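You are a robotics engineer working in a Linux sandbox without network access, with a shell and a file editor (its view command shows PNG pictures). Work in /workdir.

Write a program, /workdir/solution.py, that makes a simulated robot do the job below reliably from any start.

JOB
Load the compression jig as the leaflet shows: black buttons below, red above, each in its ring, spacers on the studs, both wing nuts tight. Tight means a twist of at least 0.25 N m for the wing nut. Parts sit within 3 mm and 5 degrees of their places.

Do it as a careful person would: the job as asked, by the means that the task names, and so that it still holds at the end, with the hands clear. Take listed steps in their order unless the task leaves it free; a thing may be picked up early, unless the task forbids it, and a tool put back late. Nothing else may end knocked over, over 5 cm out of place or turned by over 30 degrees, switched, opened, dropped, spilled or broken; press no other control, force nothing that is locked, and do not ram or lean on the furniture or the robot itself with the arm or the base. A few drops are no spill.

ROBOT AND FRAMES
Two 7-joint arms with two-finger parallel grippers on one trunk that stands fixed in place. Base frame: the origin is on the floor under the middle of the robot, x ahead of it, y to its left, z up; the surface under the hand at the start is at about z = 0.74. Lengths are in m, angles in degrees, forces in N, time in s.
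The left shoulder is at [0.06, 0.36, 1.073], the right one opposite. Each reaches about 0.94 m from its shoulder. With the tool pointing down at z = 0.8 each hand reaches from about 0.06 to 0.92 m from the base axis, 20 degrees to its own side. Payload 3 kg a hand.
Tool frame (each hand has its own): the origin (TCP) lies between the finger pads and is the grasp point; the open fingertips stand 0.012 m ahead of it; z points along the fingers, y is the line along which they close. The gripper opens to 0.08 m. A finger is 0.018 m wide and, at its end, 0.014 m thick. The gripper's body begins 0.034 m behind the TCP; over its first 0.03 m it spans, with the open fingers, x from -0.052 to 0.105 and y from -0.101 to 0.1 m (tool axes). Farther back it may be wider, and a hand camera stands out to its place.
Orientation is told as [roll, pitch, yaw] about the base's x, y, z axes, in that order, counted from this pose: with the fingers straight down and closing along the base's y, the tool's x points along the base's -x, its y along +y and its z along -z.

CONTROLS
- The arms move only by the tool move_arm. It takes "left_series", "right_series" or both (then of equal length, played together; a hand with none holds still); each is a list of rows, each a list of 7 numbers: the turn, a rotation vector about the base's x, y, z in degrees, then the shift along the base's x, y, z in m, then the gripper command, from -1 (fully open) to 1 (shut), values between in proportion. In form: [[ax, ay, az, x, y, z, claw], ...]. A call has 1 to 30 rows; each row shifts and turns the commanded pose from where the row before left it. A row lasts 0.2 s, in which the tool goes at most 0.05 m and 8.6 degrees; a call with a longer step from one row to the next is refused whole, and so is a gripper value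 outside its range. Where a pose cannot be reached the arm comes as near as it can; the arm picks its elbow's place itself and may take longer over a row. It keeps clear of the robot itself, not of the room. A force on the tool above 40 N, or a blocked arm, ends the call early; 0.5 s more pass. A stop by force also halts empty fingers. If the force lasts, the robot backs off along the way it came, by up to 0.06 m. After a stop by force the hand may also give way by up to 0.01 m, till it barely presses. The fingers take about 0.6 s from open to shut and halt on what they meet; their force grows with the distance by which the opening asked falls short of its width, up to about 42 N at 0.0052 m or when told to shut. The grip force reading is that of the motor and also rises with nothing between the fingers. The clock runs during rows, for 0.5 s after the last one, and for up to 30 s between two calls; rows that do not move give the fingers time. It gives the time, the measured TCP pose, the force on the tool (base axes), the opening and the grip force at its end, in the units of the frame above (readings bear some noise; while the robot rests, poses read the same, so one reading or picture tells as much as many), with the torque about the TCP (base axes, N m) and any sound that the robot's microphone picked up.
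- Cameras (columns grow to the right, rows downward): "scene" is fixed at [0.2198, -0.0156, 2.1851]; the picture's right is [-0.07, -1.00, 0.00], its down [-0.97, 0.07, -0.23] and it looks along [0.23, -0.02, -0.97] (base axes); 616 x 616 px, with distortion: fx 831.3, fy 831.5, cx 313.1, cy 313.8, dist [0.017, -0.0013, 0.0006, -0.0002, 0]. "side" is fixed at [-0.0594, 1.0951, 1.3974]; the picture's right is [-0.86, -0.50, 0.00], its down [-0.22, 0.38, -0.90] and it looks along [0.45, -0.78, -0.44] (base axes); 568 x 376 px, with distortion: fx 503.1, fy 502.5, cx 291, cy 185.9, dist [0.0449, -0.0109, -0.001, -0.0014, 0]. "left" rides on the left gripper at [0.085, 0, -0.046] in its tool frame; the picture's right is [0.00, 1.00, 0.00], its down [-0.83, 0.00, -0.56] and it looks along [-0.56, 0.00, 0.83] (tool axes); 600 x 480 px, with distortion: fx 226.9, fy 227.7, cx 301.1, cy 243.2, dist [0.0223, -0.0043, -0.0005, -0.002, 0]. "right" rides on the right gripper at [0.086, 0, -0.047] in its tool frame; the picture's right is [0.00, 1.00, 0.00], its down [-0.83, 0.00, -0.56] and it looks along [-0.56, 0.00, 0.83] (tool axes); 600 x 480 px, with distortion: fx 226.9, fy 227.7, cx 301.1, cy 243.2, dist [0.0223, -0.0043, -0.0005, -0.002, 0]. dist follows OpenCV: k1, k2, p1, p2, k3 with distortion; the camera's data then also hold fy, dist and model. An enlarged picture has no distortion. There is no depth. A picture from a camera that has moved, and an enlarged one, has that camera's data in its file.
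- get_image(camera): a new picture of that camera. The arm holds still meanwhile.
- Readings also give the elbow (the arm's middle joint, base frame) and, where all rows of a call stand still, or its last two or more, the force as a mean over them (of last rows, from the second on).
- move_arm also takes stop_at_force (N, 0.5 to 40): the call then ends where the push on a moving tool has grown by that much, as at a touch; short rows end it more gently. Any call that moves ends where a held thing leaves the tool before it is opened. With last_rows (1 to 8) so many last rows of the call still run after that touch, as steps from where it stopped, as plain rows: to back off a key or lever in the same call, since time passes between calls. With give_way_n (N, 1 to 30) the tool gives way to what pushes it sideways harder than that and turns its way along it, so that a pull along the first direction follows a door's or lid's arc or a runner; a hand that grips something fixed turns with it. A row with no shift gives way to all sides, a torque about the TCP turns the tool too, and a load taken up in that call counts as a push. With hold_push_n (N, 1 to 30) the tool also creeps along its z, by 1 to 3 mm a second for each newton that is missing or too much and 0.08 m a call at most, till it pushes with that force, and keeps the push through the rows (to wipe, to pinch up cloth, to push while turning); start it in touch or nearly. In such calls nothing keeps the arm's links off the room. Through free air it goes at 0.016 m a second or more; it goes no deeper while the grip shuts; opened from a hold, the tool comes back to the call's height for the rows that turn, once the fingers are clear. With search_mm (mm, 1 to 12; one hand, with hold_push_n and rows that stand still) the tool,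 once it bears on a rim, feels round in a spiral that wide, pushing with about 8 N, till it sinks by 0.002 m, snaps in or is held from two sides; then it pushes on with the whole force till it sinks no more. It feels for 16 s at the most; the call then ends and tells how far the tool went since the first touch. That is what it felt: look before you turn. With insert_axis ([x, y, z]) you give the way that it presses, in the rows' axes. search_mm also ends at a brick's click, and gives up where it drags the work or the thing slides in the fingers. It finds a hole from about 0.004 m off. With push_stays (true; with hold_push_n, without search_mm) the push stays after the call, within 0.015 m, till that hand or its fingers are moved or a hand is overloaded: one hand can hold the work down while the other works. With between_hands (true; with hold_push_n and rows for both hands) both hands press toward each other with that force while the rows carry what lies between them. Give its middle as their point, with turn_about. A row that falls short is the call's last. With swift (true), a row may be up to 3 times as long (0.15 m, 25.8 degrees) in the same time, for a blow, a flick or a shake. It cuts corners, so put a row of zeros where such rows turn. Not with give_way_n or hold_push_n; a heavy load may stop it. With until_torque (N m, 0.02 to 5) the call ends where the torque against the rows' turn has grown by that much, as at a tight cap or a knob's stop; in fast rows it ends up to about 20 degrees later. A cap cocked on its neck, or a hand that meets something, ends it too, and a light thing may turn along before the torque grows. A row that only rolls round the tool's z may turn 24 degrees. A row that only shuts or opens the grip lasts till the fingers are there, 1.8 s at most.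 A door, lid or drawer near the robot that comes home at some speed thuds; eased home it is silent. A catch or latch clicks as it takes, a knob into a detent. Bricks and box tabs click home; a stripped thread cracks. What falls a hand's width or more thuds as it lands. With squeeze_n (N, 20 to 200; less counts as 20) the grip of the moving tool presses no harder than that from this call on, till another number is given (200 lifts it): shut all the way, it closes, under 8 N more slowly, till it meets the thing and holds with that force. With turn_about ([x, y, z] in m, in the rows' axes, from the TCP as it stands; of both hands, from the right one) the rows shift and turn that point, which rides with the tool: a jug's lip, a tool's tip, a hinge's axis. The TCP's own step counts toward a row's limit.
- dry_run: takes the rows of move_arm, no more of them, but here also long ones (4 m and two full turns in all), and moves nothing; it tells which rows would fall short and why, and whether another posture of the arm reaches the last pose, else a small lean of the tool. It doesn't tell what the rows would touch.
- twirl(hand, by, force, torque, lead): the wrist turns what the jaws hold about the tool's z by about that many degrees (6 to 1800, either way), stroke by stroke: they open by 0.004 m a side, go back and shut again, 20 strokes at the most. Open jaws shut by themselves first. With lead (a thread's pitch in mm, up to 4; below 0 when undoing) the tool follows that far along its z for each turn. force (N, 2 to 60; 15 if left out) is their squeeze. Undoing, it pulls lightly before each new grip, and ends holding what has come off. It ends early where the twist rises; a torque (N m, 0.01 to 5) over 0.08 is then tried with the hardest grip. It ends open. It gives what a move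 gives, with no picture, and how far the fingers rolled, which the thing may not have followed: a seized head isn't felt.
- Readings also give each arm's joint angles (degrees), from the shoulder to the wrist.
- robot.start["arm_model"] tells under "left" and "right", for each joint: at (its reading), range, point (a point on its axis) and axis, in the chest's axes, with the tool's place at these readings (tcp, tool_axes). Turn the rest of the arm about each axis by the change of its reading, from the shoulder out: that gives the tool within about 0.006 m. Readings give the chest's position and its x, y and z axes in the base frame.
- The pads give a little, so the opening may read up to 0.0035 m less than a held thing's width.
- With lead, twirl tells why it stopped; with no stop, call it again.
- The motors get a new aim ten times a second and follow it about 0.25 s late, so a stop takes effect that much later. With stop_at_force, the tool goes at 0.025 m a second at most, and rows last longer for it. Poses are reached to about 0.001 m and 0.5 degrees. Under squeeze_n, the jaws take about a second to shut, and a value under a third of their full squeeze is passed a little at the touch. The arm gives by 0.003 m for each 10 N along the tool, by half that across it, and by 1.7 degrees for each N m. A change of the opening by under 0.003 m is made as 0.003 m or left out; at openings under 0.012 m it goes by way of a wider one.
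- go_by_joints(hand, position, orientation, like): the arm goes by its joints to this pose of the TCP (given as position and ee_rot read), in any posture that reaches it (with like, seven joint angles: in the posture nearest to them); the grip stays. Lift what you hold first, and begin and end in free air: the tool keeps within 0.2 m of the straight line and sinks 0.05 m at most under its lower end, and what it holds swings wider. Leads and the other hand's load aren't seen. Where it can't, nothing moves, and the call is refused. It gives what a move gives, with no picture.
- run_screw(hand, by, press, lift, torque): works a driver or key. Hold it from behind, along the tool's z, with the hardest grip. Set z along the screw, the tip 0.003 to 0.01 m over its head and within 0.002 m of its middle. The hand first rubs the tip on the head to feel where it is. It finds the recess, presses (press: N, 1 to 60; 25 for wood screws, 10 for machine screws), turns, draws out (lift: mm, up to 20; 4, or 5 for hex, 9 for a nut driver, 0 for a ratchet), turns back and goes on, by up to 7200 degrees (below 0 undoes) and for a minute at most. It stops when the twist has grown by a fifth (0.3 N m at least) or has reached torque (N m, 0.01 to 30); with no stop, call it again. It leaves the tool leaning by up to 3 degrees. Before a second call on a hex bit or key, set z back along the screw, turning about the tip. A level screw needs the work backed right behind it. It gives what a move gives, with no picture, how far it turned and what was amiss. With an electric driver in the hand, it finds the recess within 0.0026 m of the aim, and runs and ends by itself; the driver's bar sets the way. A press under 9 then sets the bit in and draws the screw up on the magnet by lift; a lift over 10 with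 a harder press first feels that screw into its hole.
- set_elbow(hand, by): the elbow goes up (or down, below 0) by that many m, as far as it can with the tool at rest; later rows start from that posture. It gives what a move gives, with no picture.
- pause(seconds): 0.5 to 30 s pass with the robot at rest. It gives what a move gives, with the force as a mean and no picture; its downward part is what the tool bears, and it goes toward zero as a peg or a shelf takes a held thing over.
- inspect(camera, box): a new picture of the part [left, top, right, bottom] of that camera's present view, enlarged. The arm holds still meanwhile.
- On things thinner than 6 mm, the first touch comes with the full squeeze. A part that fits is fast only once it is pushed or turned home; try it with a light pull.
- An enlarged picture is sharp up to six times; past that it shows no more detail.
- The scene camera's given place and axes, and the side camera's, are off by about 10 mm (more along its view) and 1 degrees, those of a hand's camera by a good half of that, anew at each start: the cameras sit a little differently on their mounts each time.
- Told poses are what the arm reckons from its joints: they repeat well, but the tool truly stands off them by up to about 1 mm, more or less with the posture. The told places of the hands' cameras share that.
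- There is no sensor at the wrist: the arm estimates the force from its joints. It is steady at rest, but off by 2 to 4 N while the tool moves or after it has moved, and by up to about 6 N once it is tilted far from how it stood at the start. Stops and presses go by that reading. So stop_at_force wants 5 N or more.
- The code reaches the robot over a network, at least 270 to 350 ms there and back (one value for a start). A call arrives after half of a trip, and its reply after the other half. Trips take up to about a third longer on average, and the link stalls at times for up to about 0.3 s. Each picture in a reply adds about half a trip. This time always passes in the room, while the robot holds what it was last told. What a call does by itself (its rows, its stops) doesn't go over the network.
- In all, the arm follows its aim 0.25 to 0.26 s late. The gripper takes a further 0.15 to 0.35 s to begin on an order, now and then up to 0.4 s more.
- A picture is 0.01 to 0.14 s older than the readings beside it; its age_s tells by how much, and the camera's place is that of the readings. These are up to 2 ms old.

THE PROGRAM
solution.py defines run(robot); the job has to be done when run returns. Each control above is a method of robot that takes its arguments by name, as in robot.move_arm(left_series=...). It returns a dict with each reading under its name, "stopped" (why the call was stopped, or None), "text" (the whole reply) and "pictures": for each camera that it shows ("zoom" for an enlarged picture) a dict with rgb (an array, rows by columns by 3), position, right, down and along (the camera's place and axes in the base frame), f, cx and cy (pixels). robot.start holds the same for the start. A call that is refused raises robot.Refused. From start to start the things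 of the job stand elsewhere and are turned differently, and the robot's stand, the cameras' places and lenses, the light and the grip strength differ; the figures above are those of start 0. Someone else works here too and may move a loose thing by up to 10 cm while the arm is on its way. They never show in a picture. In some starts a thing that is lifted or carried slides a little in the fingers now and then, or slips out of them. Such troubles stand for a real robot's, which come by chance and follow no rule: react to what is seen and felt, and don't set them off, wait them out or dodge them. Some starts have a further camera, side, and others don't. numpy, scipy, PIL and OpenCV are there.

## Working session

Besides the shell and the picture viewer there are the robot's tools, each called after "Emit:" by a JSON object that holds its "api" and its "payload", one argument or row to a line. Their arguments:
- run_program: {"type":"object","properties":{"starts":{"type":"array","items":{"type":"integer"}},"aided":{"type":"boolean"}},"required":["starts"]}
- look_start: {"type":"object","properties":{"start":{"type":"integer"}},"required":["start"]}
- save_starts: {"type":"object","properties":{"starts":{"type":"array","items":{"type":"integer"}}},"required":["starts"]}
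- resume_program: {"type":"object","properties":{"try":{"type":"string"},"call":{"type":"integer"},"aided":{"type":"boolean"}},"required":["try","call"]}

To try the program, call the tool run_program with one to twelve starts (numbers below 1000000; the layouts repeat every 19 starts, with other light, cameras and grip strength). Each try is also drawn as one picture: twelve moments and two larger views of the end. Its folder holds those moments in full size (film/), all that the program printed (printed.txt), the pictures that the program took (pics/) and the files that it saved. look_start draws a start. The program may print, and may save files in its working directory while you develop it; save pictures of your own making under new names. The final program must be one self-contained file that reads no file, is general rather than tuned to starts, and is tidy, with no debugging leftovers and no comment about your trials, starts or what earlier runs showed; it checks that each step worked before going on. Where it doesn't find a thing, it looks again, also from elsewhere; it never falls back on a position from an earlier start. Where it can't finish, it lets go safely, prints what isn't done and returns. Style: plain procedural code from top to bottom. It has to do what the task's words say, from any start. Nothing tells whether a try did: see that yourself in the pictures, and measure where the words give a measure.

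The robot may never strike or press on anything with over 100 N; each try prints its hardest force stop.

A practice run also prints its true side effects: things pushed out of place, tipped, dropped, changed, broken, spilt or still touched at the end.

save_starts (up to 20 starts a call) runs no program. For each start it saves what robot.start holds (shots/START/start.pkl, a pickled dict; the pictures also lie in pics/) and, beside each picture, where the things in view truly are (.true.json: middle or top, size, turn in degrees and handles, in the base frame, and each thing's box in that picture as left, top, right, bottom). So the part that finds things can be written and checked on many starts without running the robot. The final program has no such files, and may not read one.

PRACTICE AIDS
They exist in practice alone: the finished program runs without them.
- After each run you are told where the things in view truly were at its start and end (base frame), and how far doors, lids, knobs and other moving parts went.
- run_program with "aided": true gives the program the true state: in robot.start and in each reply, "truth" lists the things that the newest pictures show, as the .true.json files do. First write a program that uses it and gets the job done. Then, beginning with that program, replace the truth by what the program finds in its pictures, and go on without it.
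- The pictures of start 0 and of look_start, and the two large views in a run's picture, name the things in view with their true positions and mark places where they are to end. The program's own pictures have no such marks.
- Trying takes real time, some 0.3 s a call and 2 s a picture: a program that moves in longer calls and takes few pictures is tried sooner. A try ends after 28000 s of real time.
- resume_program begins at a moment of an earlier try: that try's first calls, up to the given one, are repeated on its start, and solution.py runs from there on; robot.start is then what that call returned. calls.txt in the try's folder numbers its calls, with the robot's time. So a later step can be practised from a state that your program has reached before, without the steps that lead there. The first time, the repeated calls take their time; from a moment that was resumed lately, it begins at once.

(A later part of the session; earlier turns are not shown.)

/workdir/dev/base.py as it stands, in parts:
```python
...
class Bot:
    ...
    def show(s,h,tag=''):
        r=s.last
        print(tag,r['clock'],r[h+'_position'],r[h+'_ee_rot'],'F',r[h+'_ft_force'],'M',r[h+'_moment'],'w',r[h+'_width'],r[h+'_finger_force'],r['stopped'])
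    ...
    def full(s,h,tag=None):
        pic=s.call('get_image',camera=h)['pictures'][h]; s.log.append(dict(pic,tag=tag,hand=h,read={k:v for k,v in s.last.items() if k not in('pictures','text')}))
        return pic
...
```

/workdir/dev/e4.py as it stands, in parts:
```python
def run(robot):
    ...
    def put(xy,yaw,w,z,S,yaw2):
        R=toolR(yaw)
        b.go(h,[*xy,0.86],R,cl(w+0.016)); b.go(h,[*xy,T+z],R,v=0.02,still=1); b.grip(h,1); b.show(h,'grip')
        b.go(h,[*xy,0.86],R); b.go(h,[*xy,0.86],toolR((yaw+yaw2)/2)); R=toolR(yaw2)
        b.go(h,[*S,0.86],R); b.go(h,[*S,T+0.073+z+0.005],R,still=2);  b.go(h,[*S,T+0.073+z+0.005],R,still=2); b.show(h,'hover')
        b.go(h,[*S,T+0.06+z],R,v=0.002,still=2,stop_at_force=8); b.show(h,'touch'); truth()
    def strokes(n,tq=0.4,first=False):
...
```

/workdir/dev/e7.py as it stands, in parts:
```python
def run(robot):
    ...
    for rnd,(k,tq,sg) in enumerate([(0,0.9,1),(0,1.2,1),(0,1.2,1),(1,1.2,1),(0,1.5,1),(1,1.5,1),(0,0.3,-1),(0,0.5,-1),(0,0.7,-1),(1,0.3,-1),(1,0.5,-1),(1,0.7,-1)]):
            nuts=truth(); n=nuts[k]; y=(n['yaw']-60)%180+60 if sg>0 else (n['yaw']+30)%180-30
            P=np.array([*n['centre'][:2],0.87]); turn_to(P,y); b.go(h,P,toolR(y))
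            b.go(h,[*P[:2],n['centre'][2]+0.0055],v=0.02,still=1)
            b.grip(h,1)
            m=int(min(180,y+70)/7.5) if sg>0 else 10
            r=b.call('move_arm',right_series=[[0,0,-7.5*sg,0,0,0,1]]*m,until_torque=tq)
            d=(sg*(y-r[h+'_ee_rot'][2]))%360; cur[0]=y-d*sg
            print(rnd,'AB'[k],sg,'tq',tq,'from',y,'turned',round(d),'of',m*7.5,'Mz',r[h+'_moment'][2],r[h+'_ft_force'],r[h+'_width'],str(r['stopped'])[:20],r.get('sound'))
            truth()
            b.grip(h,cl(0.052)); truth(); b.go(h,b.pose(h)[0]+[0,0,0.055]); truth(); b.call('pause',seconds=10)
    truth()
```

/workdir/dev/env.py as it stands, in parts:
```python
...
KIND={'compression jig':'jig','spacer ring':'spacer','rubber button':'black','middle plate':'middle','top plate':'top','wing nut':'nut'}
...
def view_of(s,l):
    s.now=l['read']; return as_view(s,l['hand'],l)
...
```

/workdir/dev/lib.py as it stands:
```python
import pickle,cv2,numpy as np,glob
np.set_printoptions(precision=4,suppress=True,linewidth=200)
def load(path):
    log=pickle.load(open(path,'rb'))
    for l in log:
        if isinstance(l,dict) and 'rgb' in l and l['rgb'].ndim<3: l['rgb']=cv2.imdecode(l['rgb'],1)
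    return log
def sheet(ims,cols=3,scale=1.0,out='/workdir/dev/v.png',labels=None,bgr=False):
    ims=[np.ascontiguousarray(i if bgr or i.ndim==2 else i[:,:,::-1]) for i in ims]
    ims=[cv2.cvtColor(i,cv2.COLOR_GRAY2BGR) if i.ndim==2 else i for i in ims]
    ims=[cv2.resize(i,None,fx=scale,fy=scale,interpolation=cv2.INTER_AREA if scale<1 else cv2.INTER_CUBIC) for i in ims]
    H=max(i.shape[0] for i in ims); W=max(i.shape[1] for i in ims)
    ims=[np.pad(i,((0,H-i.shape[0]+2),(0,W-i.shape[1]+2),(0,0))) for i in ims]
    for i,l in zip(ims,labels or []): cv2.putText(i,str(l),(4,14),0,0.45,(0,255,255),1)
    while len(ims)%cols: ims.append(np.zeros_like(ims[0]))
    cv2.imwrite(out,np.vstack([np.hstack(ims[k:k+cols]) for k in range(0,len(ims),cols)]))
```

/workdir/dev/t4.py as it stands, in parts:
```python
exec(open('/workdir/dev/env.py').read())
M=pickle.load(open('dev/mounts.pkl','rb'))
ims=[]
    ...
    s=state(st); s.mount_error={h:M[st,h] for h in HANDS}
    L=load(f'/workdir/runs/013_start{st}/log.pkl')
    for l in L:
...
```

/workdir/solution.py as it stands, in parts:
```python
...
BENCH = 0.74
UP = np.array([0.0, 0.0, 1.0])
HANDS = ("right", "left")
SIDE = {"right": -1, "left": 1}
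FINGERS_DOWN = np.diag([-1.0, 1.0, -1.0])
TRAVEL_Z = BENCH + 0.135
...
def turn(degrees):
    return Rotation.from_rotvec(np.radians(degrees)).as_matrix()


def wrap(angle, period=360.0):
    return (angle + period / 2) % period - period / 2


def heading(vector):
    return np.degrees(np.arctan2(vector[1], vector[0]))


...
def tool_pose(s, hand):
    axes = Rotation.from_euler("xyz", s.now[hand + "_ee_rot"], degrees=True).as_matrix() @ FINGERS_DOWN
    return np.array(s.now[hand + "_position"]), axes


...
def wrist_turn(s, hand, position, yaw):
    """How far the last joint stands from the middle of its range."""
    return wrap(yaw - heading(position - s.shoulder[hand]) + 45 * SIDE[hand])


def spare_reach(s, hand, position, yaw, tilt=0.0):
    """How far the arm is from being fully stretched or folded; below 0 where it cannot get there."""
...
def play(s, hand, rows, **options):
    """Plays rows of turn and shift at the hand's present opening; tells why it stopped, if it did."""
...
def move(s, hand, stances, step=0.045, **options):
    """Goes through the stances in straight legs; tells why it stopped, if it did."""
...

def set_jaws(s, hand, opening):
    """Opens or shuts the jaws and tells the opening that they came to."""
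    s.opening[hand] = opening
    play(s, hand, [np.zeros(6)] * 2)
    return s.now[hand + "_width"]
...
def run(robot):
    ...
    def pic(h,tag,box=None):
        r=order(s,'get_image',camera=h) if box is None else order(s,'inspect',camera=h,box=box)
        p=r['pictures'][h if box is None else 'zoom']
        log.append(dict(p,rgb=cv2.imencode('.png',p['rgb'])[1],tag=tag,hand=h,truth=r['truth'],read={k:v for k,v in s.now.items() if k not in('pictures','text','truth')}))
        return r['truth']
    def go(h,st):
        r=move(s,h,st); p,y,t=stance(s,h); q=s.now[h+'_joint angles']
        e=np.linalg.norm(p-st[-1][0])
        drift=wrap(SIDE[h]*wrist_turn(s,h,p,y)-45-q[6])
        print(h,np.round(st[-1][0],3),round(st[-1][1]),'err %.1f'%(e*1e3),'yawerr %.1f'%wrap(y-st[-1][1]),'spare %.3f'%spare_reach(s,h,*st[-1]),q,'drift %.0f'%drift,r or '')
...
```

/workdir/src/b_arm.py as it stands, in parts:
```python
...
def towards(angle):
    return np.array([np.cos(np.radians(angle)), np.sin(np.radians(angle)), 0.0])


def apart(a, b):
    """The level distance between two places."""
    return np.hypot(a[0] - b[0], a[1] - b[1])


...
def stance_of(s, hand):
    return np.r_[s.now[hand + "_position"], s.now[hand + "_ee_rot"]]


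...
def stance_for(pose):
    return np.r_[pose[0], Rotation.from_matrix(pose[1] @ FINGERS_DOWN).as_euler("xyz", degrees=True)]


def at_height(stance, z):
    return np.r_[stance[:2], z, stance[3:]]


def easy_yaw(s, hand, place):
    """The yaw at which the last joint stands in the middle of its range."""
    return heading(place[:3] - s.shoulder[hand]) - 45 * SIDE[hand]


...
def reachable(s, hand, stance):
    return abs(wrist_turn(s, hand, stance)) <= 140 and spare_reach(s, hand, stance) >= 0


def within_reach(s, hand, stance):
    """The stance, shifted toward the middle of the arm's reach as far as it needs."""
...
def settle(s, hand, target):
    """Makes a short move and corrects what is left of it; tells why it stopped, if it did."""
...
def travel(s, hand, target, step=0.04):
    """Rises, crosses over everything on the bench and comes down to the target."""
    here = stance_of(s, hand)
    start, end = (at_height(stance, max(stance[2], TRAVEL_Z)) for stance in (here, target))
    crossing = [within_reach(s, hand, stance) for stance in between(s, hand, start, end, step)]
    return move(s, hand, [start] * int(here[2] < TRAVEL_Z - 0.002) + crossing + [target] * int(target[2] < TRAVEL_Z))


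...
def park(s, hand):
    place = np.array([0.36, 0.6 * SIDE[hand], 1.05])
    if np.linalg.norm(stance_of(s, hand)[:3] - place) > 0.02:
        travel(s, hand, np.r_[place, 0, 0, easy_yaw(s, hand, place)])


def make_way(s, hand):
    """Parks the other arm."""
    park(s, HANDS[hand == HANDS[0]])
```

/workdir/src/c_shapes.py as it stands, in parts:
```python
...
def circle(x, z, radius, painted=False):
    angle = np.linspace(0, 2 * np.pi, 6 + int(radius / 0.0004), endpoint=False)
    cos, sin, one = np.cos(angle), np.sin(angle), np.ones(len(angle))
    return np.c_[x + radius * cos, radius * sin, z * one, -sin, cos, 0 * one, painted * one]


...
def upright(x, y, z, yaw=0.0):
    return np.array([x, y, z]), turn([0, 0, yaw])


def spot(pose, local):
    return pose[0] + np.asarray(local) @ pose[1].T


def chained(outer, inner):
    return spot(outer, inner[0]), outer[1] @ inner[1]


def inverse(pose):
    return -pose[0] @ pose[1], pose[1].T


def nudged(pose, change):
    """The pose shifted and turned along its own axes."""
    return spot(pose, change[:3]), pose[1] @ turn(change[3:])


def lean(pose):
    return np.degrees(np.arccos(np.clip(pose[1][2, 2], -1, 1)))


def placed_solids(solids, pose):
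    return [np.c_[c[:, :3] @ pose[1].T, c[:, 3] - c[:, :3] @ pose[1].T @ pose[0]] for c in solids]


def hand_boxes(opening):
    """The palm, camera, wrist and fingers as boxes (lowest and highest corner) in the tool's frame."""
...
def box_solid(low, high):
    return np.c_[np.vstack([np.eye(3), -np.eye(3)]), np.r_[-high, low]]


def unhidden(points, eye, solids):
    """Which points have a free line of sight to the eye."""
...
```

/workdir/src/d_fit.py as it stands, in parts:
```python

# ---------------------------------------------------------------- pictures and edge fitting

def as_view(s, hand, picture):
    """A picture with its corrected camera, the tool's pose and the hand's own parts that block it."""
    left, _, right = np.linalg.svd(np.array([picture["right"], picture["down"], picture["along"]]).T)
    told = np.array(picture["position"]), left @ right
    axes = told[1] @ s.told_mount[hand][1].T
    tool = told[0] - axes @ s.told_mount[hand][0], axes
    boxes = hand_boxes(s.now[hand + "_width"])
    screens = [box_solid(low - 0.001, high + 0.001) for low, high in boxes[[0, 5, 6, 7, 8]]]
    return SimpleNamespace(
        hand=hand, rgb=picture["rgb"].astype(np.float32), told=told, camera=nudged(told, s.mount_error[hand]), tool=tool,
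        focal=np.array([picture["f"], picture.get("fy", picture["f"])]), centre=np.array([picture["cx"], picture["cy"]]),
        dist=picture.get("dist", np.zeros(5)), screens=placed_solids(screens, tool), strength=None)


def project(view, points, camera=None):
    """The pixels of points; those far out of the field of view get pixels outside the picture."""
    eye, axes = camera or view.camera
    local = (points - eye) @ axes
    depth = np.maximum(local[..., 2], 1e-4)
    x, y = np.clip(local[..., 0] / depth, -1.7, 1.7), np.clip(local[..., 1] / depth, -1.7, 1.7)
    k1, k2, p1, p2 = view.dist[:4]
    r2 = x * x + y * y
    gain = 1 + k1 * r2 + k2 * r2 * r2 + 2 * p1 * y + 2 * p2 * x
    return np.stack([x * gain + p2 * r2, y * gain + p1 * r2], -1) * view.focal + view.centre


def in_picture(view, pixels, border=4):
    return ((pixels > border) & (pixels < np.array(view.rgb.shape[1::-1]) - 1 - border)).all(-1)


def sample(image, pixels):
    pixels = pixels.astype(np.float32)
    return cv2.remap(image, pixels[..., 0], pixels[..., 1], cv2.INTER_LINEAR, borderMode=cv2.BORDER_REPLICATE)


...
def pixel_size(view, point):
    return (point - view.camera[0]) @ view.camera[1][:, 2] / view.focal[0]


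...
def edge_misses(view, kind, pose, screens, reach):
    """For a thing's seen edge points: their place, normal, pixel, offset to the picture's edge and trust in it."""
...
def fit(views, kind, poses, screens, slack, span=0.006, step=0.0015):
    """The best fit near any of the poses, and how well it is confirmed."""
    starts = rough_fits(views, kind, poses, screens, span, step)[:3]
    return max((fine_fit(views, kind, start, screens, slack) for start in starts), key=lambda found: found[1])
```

View /workdir/dev/v.png

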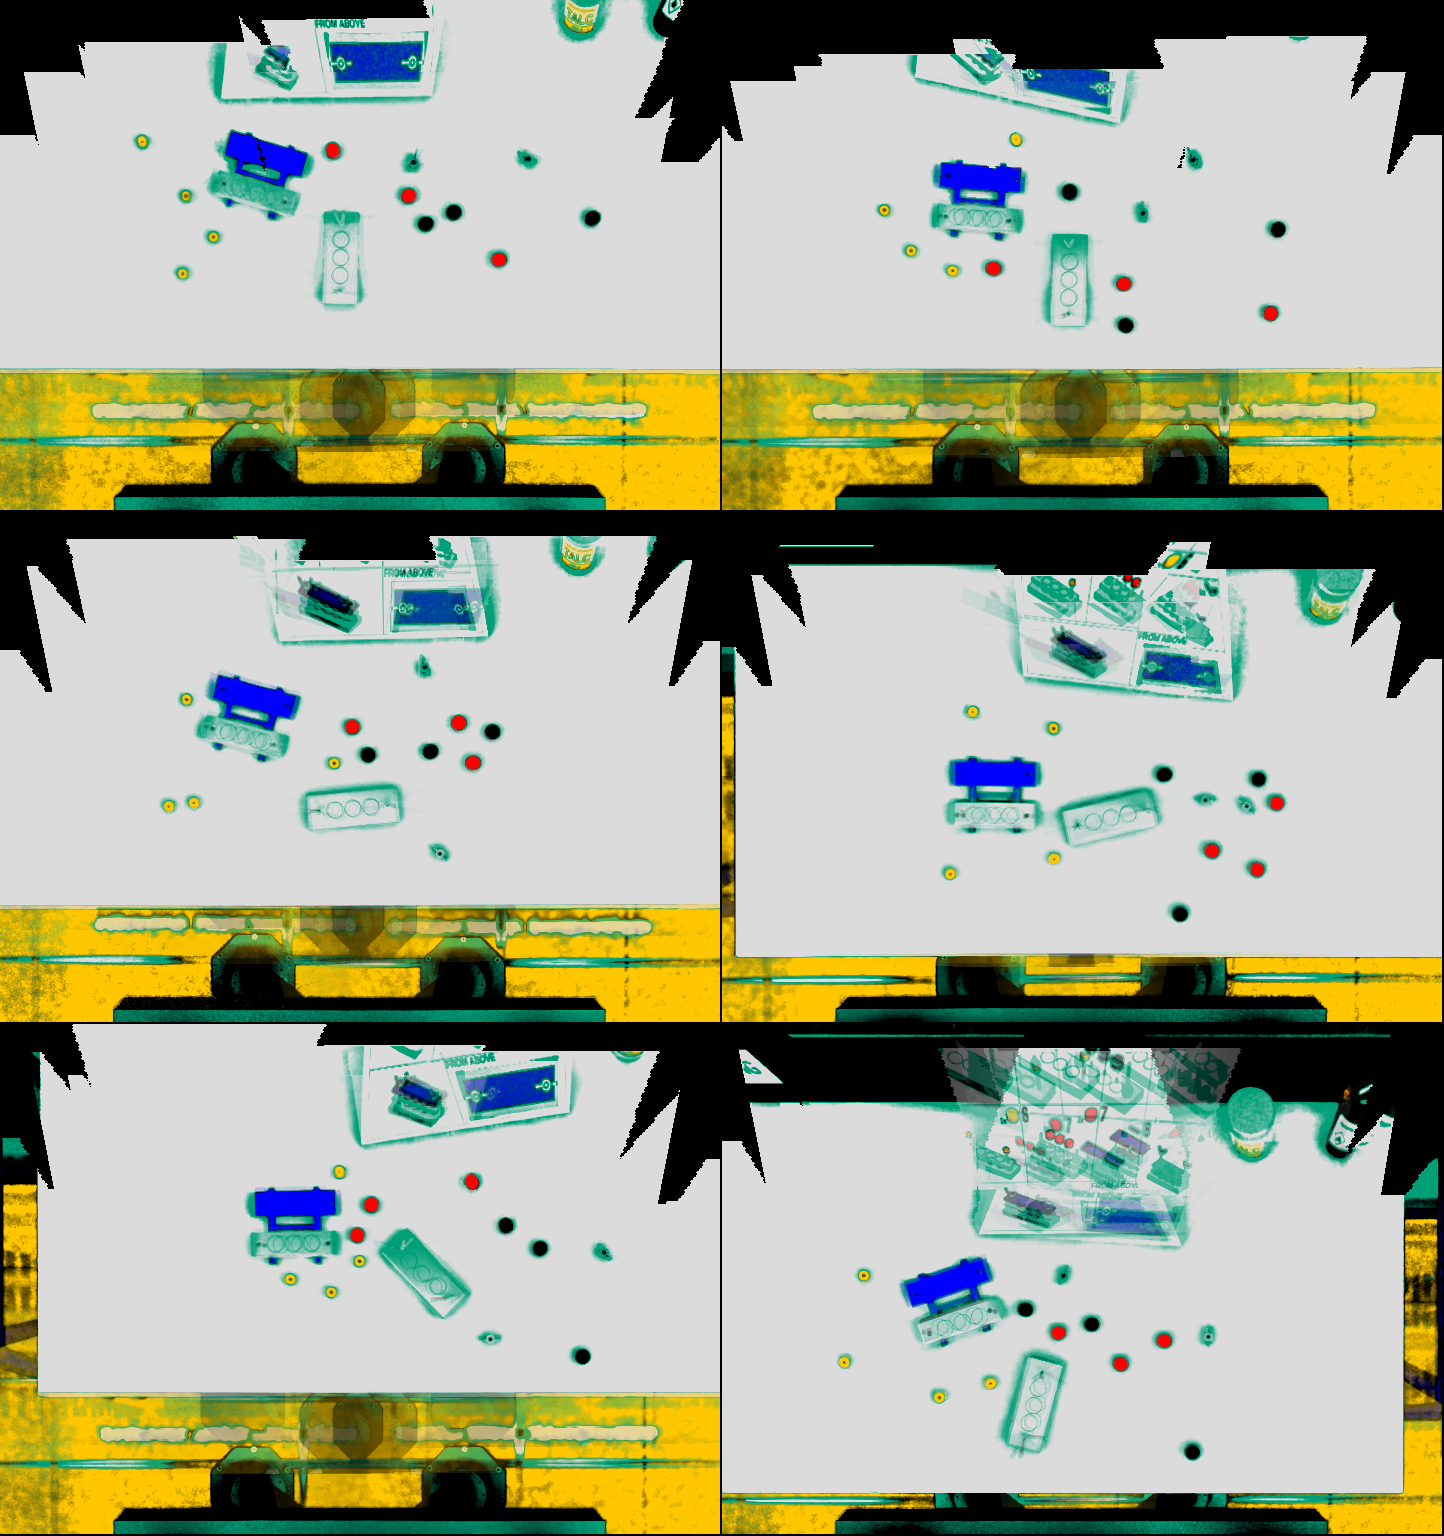

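```bash
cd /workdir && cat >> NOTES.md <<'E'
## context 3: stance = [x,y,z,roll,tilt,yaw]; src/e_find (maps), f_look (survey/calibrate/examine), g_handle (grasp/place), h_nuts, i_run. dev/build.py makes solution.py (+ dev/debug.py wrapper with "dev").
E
python3 - <<'E'
p='/workdir/src/d_fit.py'; t=open(p).read()
i=t.index('def as_view'); j=t.index('def project')
t=t[:i]+'''def told_camera(picture):
    left, _, right = np.linalg.svd(np.array([picture["right"], picture["down"], picture["along"]]).T)
    return np.array(picture["position"]), left @ right


def as_view(s, hand, picture):
    """A picture with its corrected camera, its shade of white and the hand's own parts that block it."""
    rgb, told = picture["rgb"].astype(np.float32), told_camera(picture)
    tool = chained(told, inverse(s.told_mount[hand]))
    screens = [box_solid(low - 0.001, high + 0.001) for low, high in hand_boxes(s.now[hand + "_width"])[[0, 5, 6, 7, 8]]]
    some = rgb[::4, ::4].reshape(-1, 3)
    return SimpleNamespace(
        hand=hand, rgb=rgb, told=told, camera=nudged(told, s.mount_error[hand]), screens=placed_solids(screens, tool),
        focal=np.array([picture["f"], picture.get("fy", picture["f"])]), centre=np.array([picture["cx"], picture["cy"]]),
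        dist=picture.get("dist", np.zeros(5)), white=np.median(some[some.min(1) >= np.percentile(some.min(1), 65)], axis=0),
        strength=None)


def snap(s, hand, points=None, margin=0.015):
    """A new view from a hand's camera; enlarged to the given points, if there are any."""
    if points is None:
        return as_view(s, hand, order(s, "get_image", camera=hand)["pictures"][hand])
    camera = nudged(chained(tool_pose(stance_of(s, hand)), s.told_mount[hand]), s.mount_error[hand])
    lens = s.lens[hand]
    frame, pixels = np.array(lens.rgb.shape[1::-1]), project(lens, points, camera)
    size = np.linalg.norm(points.mean(0) - camera[0]) / lens.focal[0]
    low, high = np.clip(pixels.min(0) - margin / size, 0, frame), np.clip(pixels.max(0) + margin / size, 0, frame)
    extent = frame * np.clip(((high - low) / frame).max(), min(0.00028 / size, 0.9), 1)
    corner = np.clip((low + high - extent) / 2, 0, frame - extent)
    box = [int(value) for value in np.r_[corner, corner + extent]]
    return as_view(s, hand, order(s, "inspect", camera=hand, box=box)["pictures"]["zoom"])


'''+t[j:]
t=t.replace('''    return (point - view.camera[0]) @ view.camera[1][:, 2] / view.focal[0]''','''    return max((point - view.camera[0]) @ view.camera[1][:, 2], 0.03) / view.focal[0]''')
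open(p,'w').write(t)
E
cat > src/e_find.py <<'E'


# ---------------------------------------------------------------- colours and maps of the bench

CELL = 0.002
GRID = np.dstack(np.meshgrid(np.arange(0.14, 1.16, CELL), np.arange(-0.72, 0.72, CELL), indexing="ij"))


def ramp(value, zero, one):
    return np.clip((value - zero) / (one - zero), 0, 1)


def tints(colours):
    """How much colours, given as shares of white, look like a red button, the top plate, a spacer or none of them."""
    red, green, blue = np.moveaxis(np.log(colours + 0.04), -1, 0)
    shares = {"red": ramp(red - green, 0.4, 0.7), "top": ramp(blue - red, 0.35, 0.6)}
    shares["spacer"] = ramp(green - blue, 0.2, 0.5) * (1 - shares["red"])
    return shares, 1 - np.max(list(shares.values()), axis=0)


def colour_agrees(view, kind, pose, screens):
    skin = SHAPES[kind].skin
    points = spot(pose, skin.mean(0) + 0.75 * (skin - skin.mean(0)))
    pixels = project(view, points)
    pixels = pixels[in_picture(view, pixels) & unhidden(points, view.camera[0], view.screens + screens)]
    if len(pixels) < 5:
        return False
    colour = np.median(sample(view.rgb, pixels[None])[0], axis=0) / view.white
    shares, plain = tints(colour)
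    return shares.get(kind, plain) > 0.4 and (kind != "black" or colour.mean() < 0.55)


def disc(radius):
    count = round(radius / CELL)
    return (np.hypot(*np.mgrid[-count:count + 1, -count:count + 1]) <= count + 0.3).astype(np.uint8)


def averaged(image, kernel):
    return cv2.filter2D(image.astype(np.float32), -1, kernel / kernel.sum())


def cell(place):
    return tuple(np.clip(np.round((place[:2] - GRID[0, 0]) / CELL).astype(int), 0, np.array(GRID.shape[:2]) - 1))


def flattened(view, z):
    """The view as a map of the level z: its colours as shares of white, and which cells it shows."""
    points = np.dstack([GRID, np.full(GRID.shape[:2], z)])
    pixels, coarse = project(view, points), points[::3, ::3]
    free = unhidden(coarse.reshape(-1, 3), view.camera[0], view.screens).reshape(coarse.shape[:2])
    free = cv2.resize(cv2.erode(free.astype(np.uint8), np.ones((7, 7))), GRID.shape[1::-1])
    blur = 0.3 * CELL * view.focal[0] / (view.camera[0][2] - z)
    return sample(cv2.GaussianBlur(view.rgb, (0, 0), blur), pixels) / view.white, in_picture(view, pixels) & (free > 0)


def likeness(view, z):
    """Maps of how much each cell looks like each sort of thing, and the weight of the view at each cell."""
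    colours, shown = flattened(view, z)
    grey = colours.mean(2)
    around = cv2.morphologyEx(cv2.blur(np.where(shown, grey, 0), (3, 3)), cv2.MORPH_CLOSE, np.ones((31, 31)))
    maps, plain = tints(colours)
    maps["black"] = plain * ramp(grey / np.clip(around, 0.7, 1.3), 0.5, 0.35)
    maps["nut"] = (plain - maps["black"]) * ramp(grey / np.maximum(around, 0.6), 0.92, 0.75)
    maps["bench"] = plain - maps["black"] - maps["nut"]
    eye = view.camera[0]
    slant = np.linalg.norm(GRID - eye[:2], axis=2) / (eye[2] - z)
    return maps, shown / (1 + slant ** 2) ** 3


def merged_maps(views, z):
    """The views' likeness maps as a weighted mean, and which cells any of them shows."""
    each = [likeness(view, z) for view in views]
    total = sum(weight for _, weight in each)
    return {key: sum(maps[key] * weight for maps, weight in each) / (total + 1e-9) for key in each[0][0]}, total > 0


def bench_top(maps):
    """The largest stretch of bare bench, with the things on it."""
    bare = cv2.morphologyEx((maps["bench"] > 0.6).astype(np.uint8), cv2.MORPH_OPEN, disc(0.01))
    outlines, _ = cv2.findContours(bare, cv2.RETR_EXTERNAL, cv2.CHAIN_APPROX_SIMPLE)
    return cv2.drawContours(np.zeros_like(bare), [max(outlines, key=cv2.contourArea)], 0, 1, -1) > 0


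def clutter_points(maps, shown, top):
    """Points on the plates' rest and on what stands at the back, where the leaflet leans away from the robot."""
    border = (np.cumsum(top, axis=0) > 20) & ~top & shown & (cv2.dilate(top.astype(np.uint8), disc(0.012)) > 0)
    feet, blue = GRID[::4, ::4][border[::4, ::4]], GRID[::3, ::3][(top & (maps["top"] > 0.6))[::3, ::3]]
    layers = [(feet + [0.6 * z, 0], z) for z in np.arange(0.005, 0.2, 0.015)] + [(blue, 0.005)]
    return np.vstack([np.c_[places, np.full(len(places), BENCH + z)] for places, z in layers])


def peaks(score, least, spacing):
    """The places and scores of a map's peaks, highest first."""
    score, found = score.astype(np.float32), []
    while score.max() > least:
        row, column = np.unravel_index(score.argmax(), score.shape)
        found.append((GRID[row, column], float(score[row, column])))
        cv2.circle(score, (int(column), int(row)), round(spacing / CELL), 0, -1)
    return found


def blob_scores(maps, kind):
    """How much each cell looks like the middle of a small part."""
    radius = 0.012 if kind == "nut" else WIDTH[kind] / 2 - 0.002
    surround = disc(0.032) - np.pad(disc(0.022), 5)
    return averaged(maps[kind], disc(radius)) - averaged(maps[kind], surround) - 0.4 * averaged(1 - maps["bench"], surround)


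def ring_rows(view):
    """Where a view shows three rings in a row: place, yaw and score, best first."""
    colours, shown = flattened(view, BENCH + 0.02)
    grey = colours.mean(2)
    lines = ramp(cv2.morphologyEx(grey, cv2.MORPH_BLACKHAT, np.ones((5, 5))) / (grey + 0.1), 0, 0.12) * shown
    radius = np.hypot(*np.mgrid[-10:11, -10:11]) * CELL
    ring = averaged(lines, np.exp(-((radius - RING_RADIUS) / 0.0015) ** 2)) - averaged(lines, disc(0.011))
    yaws = np.arange(0, 180, 3)
    rows = np.array([np.min([np.roll(ring, np.round(towards(yaw)[:2] * x / CELL).astype(int), (0, 1)) for x in RINGS], axis=0)
                     for yaw in yaws])
    return [(place, yaws[rows[(slice(None), *cell(place))].argmax()], score) for place, score in peaks(rows.max(0), 0.3, 0.06)]


def blue_bars(maps):
    """Where the maps show something blue of about a plate's size: place and yaw."""
    blue = cv2.morphologyEx((maps["top"] > 0.5).astype(np.uint8), cv2.MORPH_CLOSE, disc(0.006))
    outlines, _ = cv2.findContours(cv2.morphologyEx(blue, cv2.MORPH_OPEN, disc(0.018)), cv2.RETR_EXTERNAL, cv2.CHAIN_APPROX_NONE)
    found = []
    for outline in outlines:
        (x, y), sides, angle = cv2.minAreaRect(GRID[outline[:, 0, 1], outline[:, 0, 0]].astype(np.float32))
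        if 0.12 < max(sides) < 0.21 and min(sides) < 0.085:
            found.append((np.array([x, y]), angle + 90 * (sides[1] > sides[0])))
    return found
E
cat > src/f_look.py <<'E'


# ---------------------------------------------------------------- finding things

LEVEL = [0.005, 0.005, 0.0002, 0.1, 0.1, 4]
FREE = [0.005, 0.005, 0.005, 8, 8, 8]
SURE = 0.55


def stacked(s):
    """The jig and the parts on it, as kinds and poses."""
    return [("jig", s.jig)] + [(seat.kind, chained(s.jig, seat.filled)) for seat in s.seats if seat.filled]


def solids_of(things):
    return [solid for kind, pose in things for solid in placed_solids(SHAPES[kind].solids, pose)]


def others(s, thing=None):
    return stacked(s) + [(other.kind, other.pose) for other in s.loose if other is not thing]


def covers(kind, pose, place, margin):
    """Whether a thing's outline, widened by the margin, takes in a place."""
    local = (np.r_[place[:2], pose[0][2]] - pose[0]) @ pose[1]
    return bool((np.abs(local[:2]) < np.abs(SHAPES[kind].skin[:, :2]).max(0) + margin).all())


def turned_about(pose, angles):
    return [(pose[0], turn([0, 0, angle]) @ pose[1]) for angle in angles]


def views_of_bench(s, shift):
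    views = []
    for hand in HANDS:
        make_way(s, hand)
        for x, y in ((0.47, 0.26), (0.68, 0.34), (0.66, 0.06)):
            travel(s, hand, within_reach(s, hand, [x + shift[0], (y + shift[1]) * SIDE[hand], 1.08, 0, 14, 0]))
            views.append(snap(s, hand))
    return views


def ringed_things(views):
    """The best sightings of the empty jig and of the middle plate."""
    best = {}
    for view in views:
        for place, yaw, score in ring_rows(view)[:3]:
            fits = {kind: fit([view], kind, [upright(*place, BENCH + z, yaw) for z in levels], [], FREE, 0.012, 0.003)
                    for kind, levels in (("jig", [0]), ("middle", [0, REST_TOP]))}
            kind = max(fits, key=lambda name: fits[name][1])
            if fits[kind][1] + score > best.get(kind, (None, 0.75))[1]:
                best[kind] = upright(*place, BENCH + REST_TOP * (kind == "middle"), yaw), fits[kind][1] + score
    return {kind: pose for kind, (pose, _) in best.items()}


def calibrate(s, hand, kind, pose):
    """Finds how the camera sits on the hand from four views of a row of rings; tells whether they agreed."""
    make_way(s, hand)
    sideways, sightings = towards(heading(pose[0] - s.shoulder[hand]) + 90), []
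    for swing, offset in ((-120, 0.03), (-40, -0.03), (40, 0.03), (120, -0.03)):
        place = np.r_[pose[0][:2], BENCH + 0.135] + offset * sideways
        travel(s, hand, within_reach(s, hand, np.r_[place, 0, 0, easy_yaw(s, hand, place) + swing]))
        view = snap(s, hand, spot(pose, SHAPES[kind].skin), 0.03)
        guesses = [nudged(pose, [0, 0, z, 0, 0, yaw]) for z in (0, -0.01, 0.01) for yaw in (0, -4, 4)]
        seen, quality = fit([view], kind, guesses, [], [0.01, 0.01, 0.01, 2, 2, 3], 0.032, 0.002)
        points, normals, painted, pixels, miss, trust = edge_misses(view, kind, seen, [], 2)
        if quality < 0.4 or trust[painted].sum() < 60:
            return False
        sightings.append((view, points[painted], normals[painted], (pixels + normals * miss[:, None])[painted], trust[painted]))
    slack = np.r_[[0.006] * 3, [0.6] * 3, 0.03, 0.03, 0.0001, 0.001, 0.001, 5, ([0.0003] * 3 + [0.1] * 3) * len(sightings)]

    def misses(scaled):
        mount, target, *wobbles = (scaled * slack).reshape(-1, 6)
        off = [((project(view, spot(nudged(pose, target), points), nudged(nudged(view.told, mount), wobble)) - pixels) * normals).sum(1) * trust
               for (view, points, normals, pixels, trust), wobble in zip(sightings, wobbles)]
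        return np.concatenate([scaled, 2 * np.concatenate(off)])

    solved = least_squares(misses, np.zeros(len(slack)), loss="soft_l1")
    if np.abs(solved.x[12:]).max() > 3 or solved.fun.std() > 0.7:
        return False
    s.mount_error[hand] = solved.x[:6] * slack[:6]
    return True


def get_bearings(s):
    """Finds the jig, calibrates both hands' cameras and lists the parts."""
    waiting = list(HANDS[::-1])
    for shift in s.rng.uniform(-0.05, 0.05, (4, 2)) * np.arange(4).clip(0, 1)[:, None]:
        views = views_of_bench(s, shift)
        ringed = ringed_things(views)
        if "jig" not in ringed:
            continue
        s.jig = ringed["jig"]
        for hand in list(waiting):
            kind = min(ringed, key=lambda name: abs(apart(ringed[name][0], s.shoulder[hand]) - 0.55) + 0.05 * (name != "jig"))
            if calibrate(s, hand, kind, ringed[kind]):
                waiting.remove(hand)
        if not waiting:
            for view in views:
                view.camera = nudged(view.told, s.mount_error[view.hand])
            return take_stock(s, views)
    raise RuntimeError("the jig was not found, or the cameras could not be calibrated on it")


def place_jig(s, views, span=0.006, held=()):
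    """Fits the jig near where it last was; tells whether it is there."""
    wide = span > 0.03
    guesses = turned_about(s.jig, range(-45, 46, 5) if wide else (0, -3, 3))
    screens = solids_of(list(held) + stacked(s)[1:] * (not wide))
    pose, quality = fit(views, "jig", guesses, screens, LEVEL, span, 0.004 if wide else 0.0015 + span / 20)
    if quality < 0.4:
        return False
    s.jig = upright(*pose[0][:2], BENCH, heading(pose[1][:, 0]))
    return True


def nearest_views(views, place):
    """The two views that show a place best."""
    showing = [view for view in views if in_picture(view, project(view, place), 40)
               and unhidden(place[None], view.camera[0], view.screens)[0]]
    return sorted(showing or views, key=lambda view: apart(view.camera[0], place))[:2]


def take_stock(s, views):
    """Lists the loose parts, the clutter and the bare places that the views show."""
    if not place_jig(s, nearest_views(views, s.jig[0]), 0.024):
        place_jig(s, nearest_views(views, s.jig[0]), 0.12)
    maps, shown = merged_maps(views, BENCH + 0.008)
    top = bench_top(maps)
    s.clutter = clutter_points(maps, shown, top)
    s.bare = cv2.distanceTransform((top & (maps["bench"] > 0.6)).astype(np.uint8), cv2.DIST_L2, 5) * CELL
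    s.loose = []
    for kind in (*PLATES, *BUTTONS, "spacer", "nut"):
        wanted = sum(seat.kind == kind and not seat.filled for seat in s.seats)
        if not wanted:
            continue
        if kind in PLATES:
            guesses = blue_bars(maps) if kind == "top" else [row[:2] for view in views for row in ring_rows(view)[:2]]
            found = [fit(nearest_views(views, np.r_[place, BENCH]), kind, [upright(*place, BENCH + z, yaw) for z in (REST_TOP, 0)],
                         [], LEVEL, 0.018, 0.003) for place, yaw in guesses]
        else:
            found = [(upright(*place, BENCH), score) for place, score in peaks(blob_scores(maps, kind), 0.25, WIDTH[kind] * 0.9)]
        doubt = [0.35 * (not top[cell(pose[0])]) + 0.3 * sum(k == kind and apart(p, pose[0]) < 0.012 for k, p in s.blanks) for pose, _ in found]
        for rank in np.argsort([less - score for less, (_, score) in zip(doubt, found)]):
            pose, score = found[rank]
            taken = any(covers(*other, pose[0], 0.012 if kind == "nut" else 0.003) for other in others(s) if other[0] in ("jig", kind) or kind == "nut")
            if wanted and score - doubt[rank] > 0.15 and not taken:
                s.loose.append(SimpleNamespace(kind=kind, pose=pose, checked=False))
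                wanted -= 1


def survey(s):
    take_stock(s, views_of_bench(s, s.rng.uniform(-0.04, 0.04, 2)))


def lookout(s, hand, place, yaw, z=TRAVEL_Z):
    """A stance from which the camera sees a place; beyond reach, one that faces it."""
    stance = np.r_[place[:2], z, 0, 0, yaw]
    if spare_reach(s, hand, stance) < -0.03:
        stance[5] = heading(place - s.shoulder[hand]) + wrap(yaw - heading(place - s.shoulder[hand])) / 3
    stance = within_reach(s, hand, stance)
    stance[5] = easy_yaw(s, hand, stance) + np.clip(wrist_turn(s, hand, stance), -138, 138)
    return stance


def resting_poses(kind, place, yaw, levels):
    """The ways a part may lie at a place, on any of the levels."""
    if kind in PLATES:
        turns = [turn([0, 0, yaw + a]) @ turn([r, t, 0]) for a in (0, -6, 6) for r, t in ((0, 0), (15, 0), (-15, 0), (0, 8), (0, -8))]
    elif kind == "nut":
        turns = [turn([0, 0, a]) @ turn([r, 0, 0]) for r in (0, 70, 110, 180) for a in range(0, 360 if r % 180 else 180, 15)]
    else:
        turns = [np.eye(3)] + [turn([0, 0, a]) @ turn([r, 0, 0]) for r in (30, 60, 90) for a in range(0, 360 if r < 90 else 180, 30)]
    skin = SHAPES[kind].skin
    return [(np.r_[place[:2] - (axes @ skin.mean(0))[:2], z - (skin @ axes[2]).min()], axes) for axes in turns for z in levels]


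def examine(s, hand, thing):
    """Fits a part's pose from where the hand is and, unless it plainly stands upright, from a second side too."""
    kind, place = thing.kind, spot(thing.pose, SHAPES[thing.kind].skin.mean(0))
    screens = solids_of([other for other in others(s, thing) if apart(other[1][0], place) < 0.15])
    views = [snap(s, hand, spot(thing.pose, SHAPES[kind].skin), 0.03)]
    if lean(thing.pose) < 3:
        angles = range(0, 180, 12) if kind == "nut" else (0, -4, 4) if kind in PLATES else [0]
        level = upright(*thing.pose[0], heading(thing.pose[1][:, 0]))
        pose, quality = fit(views, kind, turned_about(level, angles), screens, LEVEL, 0.015)
        if quality > 0.65 and colour_agrees(views[0], kind, pose, screens):
            thing.pose = pose
            return True
    here = stance_of(s, hand)
    travel(s, hand, lookout(s, hand, place, here[5] - 100 * np.sign(wrist_turn(s, hand, here))))
    views.append(snap(s, hand, spot(thing.pose, SHAPES[kind].skin), 0.03))
    near = obstacles(s, thing, place, 0.1 if kind in PLATES else 0.035)
    levels = np.arange(BENCH, min(near[:, 2].max(initial=BENCH), BENCH + STUD_TOP) + 0.004, 0.007)
    guesses = resting_poses(kind, place, heading(thing.pose[1][:, 0]), levels)
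    pose, quality = fit(views, kind, guesses, screens, FREE, 0.02, 0.002)
    if quality < SURE or not any(colour_agrees(view, kind, pose, screens) for view in views):
        return False
    thing.pose = pose
    return True


def check_stack(s, hand):
    """Looks at the jig from above; a part of the open level that is not in its place counts as loose again."""
    make_way(s, hand)
    across = heading(s.jig[1][:, 1])
    yaw = min((across, across + 180), key=lambda angle: abs(wrap(angle - easy_yaw(s, hand, s.jig[0]))))
    for sides in ([yaw], [yaw + 50, yaw - 50]):
        views = []
        for side in sides:
            travel(s, hand, lookout(s, hand, s.jig[0], side, TRAVEL_Z + 0.025))
            views.append(snap(s, hand, spot(s.jig, SHAPES["jig"].skin)))
        if not place_jig(s, views):
            continue
        misses = [seat for seat in open_level(s) if not check_seat(s, views, seat)]
        if not misses:
            return True
        if len(sides) > 1:
            for seat in misses:
                s.loose.insert(0, SimpleNamespace(kind=seat.kind, pose=chained(s.jig, seat.filled), checked=False))
                seat.filled = None
            return False
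    survey(s)
    return False


def open_level(s):
    """The filled seats that no plate covers."""
    filled = [seat for seat in s.seats if seat.filled]
    floor = max([seat.place[2] for seat in filled if seat.kind in PLATES], default=0)
    return [seat for seat in filled if seat.place[2] >= floor and seat.kind != "nut"]


def check_seat(s, views, seat):
    """Measures where a placed part sits and tells whether that is close enough."""
    screens = solids_of([("jig", s.jig)] + [(other.kind, chained(s.jig, other.filled)) for other in s.seats if other.filled and other is not seat])
    slack = [0.003, 0.003, 0.0003, 0.3, 0.3, 2] if len(views) == 1 else [0.003, 0.003, 0.002, 3, 3, 2]
    pose, quality = fit(views, seat.kind, [chained(s.jig, upright(*seat.place))], screens, slack)
    if quality < SURE or not colour_agrees(views[0], seat.kind, pose, screens):
        return False
    seat.filled = chained(inverse(s.jig), pose)
    return np.linalg.norm(seat.filled[0] - seat.place) < 0.002 and lean(seat.filled) < 3
E
cat > src/g_handle.py <<'E'


# ---------------------------------------------------------------- picking and placing
# A grip has the hand, the stance that takes the part, the part's pose in the tool's frame and its width.

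def obstacles(s, thing, place, radius):
    """Points on everything near a place but the thing itself."""
    points = np.vstack([s.clutter] + [spot(pose, SHAPES[kind].skin) for kind, pose in others(s, thing)])
    return points[np.hypot(*(points[:, :2] - place[:2]).T) < radius]


def clearance(stance, opening, points):
    """The least distance from the hand to the points, and from its body to the bench."""
    position, axes = tool_pose(stance)
    boxes = hand_boxes(opening)
    middles, halves = boxes.mean(1), (boxes[:, 1] - boxes[:, 0]) / 2
    over_bench = (position[2] + middles @ axes[2] - halves @ np.abs(axes[2]))[:5].min() - BENCH
    gaps = np.maximum(np.abs(((points - position) @ axes)[:, None] - middles) - halves, 0)
    return min(np.sqrt((gaps ** 2).sum(2).min(initial=1)), over_bench)


def finger_drop(axes):
    """How far the fingers' lowest corner lies under the tool's origin."""
    return 0.012 * abs(axes[2, 2]) + 0.009 * abs(axes[2, 0])


def crowding(gap):
    return 3 * ramp(gap, 0.012, 0.002) + ramp(gap, 0.03, 0.012) * 0.3


def grips(kind, pose):
    """The ways to take a part between the pads, each with a cost."""
    skin = SHAPES[kind].skin
    bottom = spot(pose, skin)[:, 2].min()
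    angles = (0, 180) if kind in PLATES else (0, 180, 20, -20, 160, 200, 90, 270) if kind == "nut" else range(0, 360, 15)
    for angle, tilt, roll in product(angles, (0, 10, -10, 20, -20, 30, 40, 48), (0, 4, -4, 8, -8) if kind in PLATES else [0]):
        by_wings = kind == "nut" and angle % 180 == 90
        line = pose[1] @ towards(angle + 90)
        slope = np.degrees(np.arcsin(line[2]))
        if abs(slope) > 25:
            continue
        axes = turn([0, 0, heading(line) - 90]) @ turn([slope, 0, 0]) @ turn([0, tilt, 0]) @ FINGERS_DOWN
        middle = spot(pose, UP * (0.015 if by_wings else 0.006 if kind == "nut" else HEIGHT[kind] / 2))
        width = 0.042 if by_wings else WIDTH[kind]
        floor = max(bottom - 0.003, BENCH + 0.002) if kind in PLATES else bottom + 0.002
        rise = max(floor + finger_drop(axes) + abs(line[2]) * (width / 2 + 0.02) - middle[2], 0)
        upward = np.cross(line, towards(heading(line) + 90))
        tool = middle + upward * rise / upward[2], axes
        frame = pose if kind == "nut" else nudged(pose, [0, 0, 0, 0, 0, angle])
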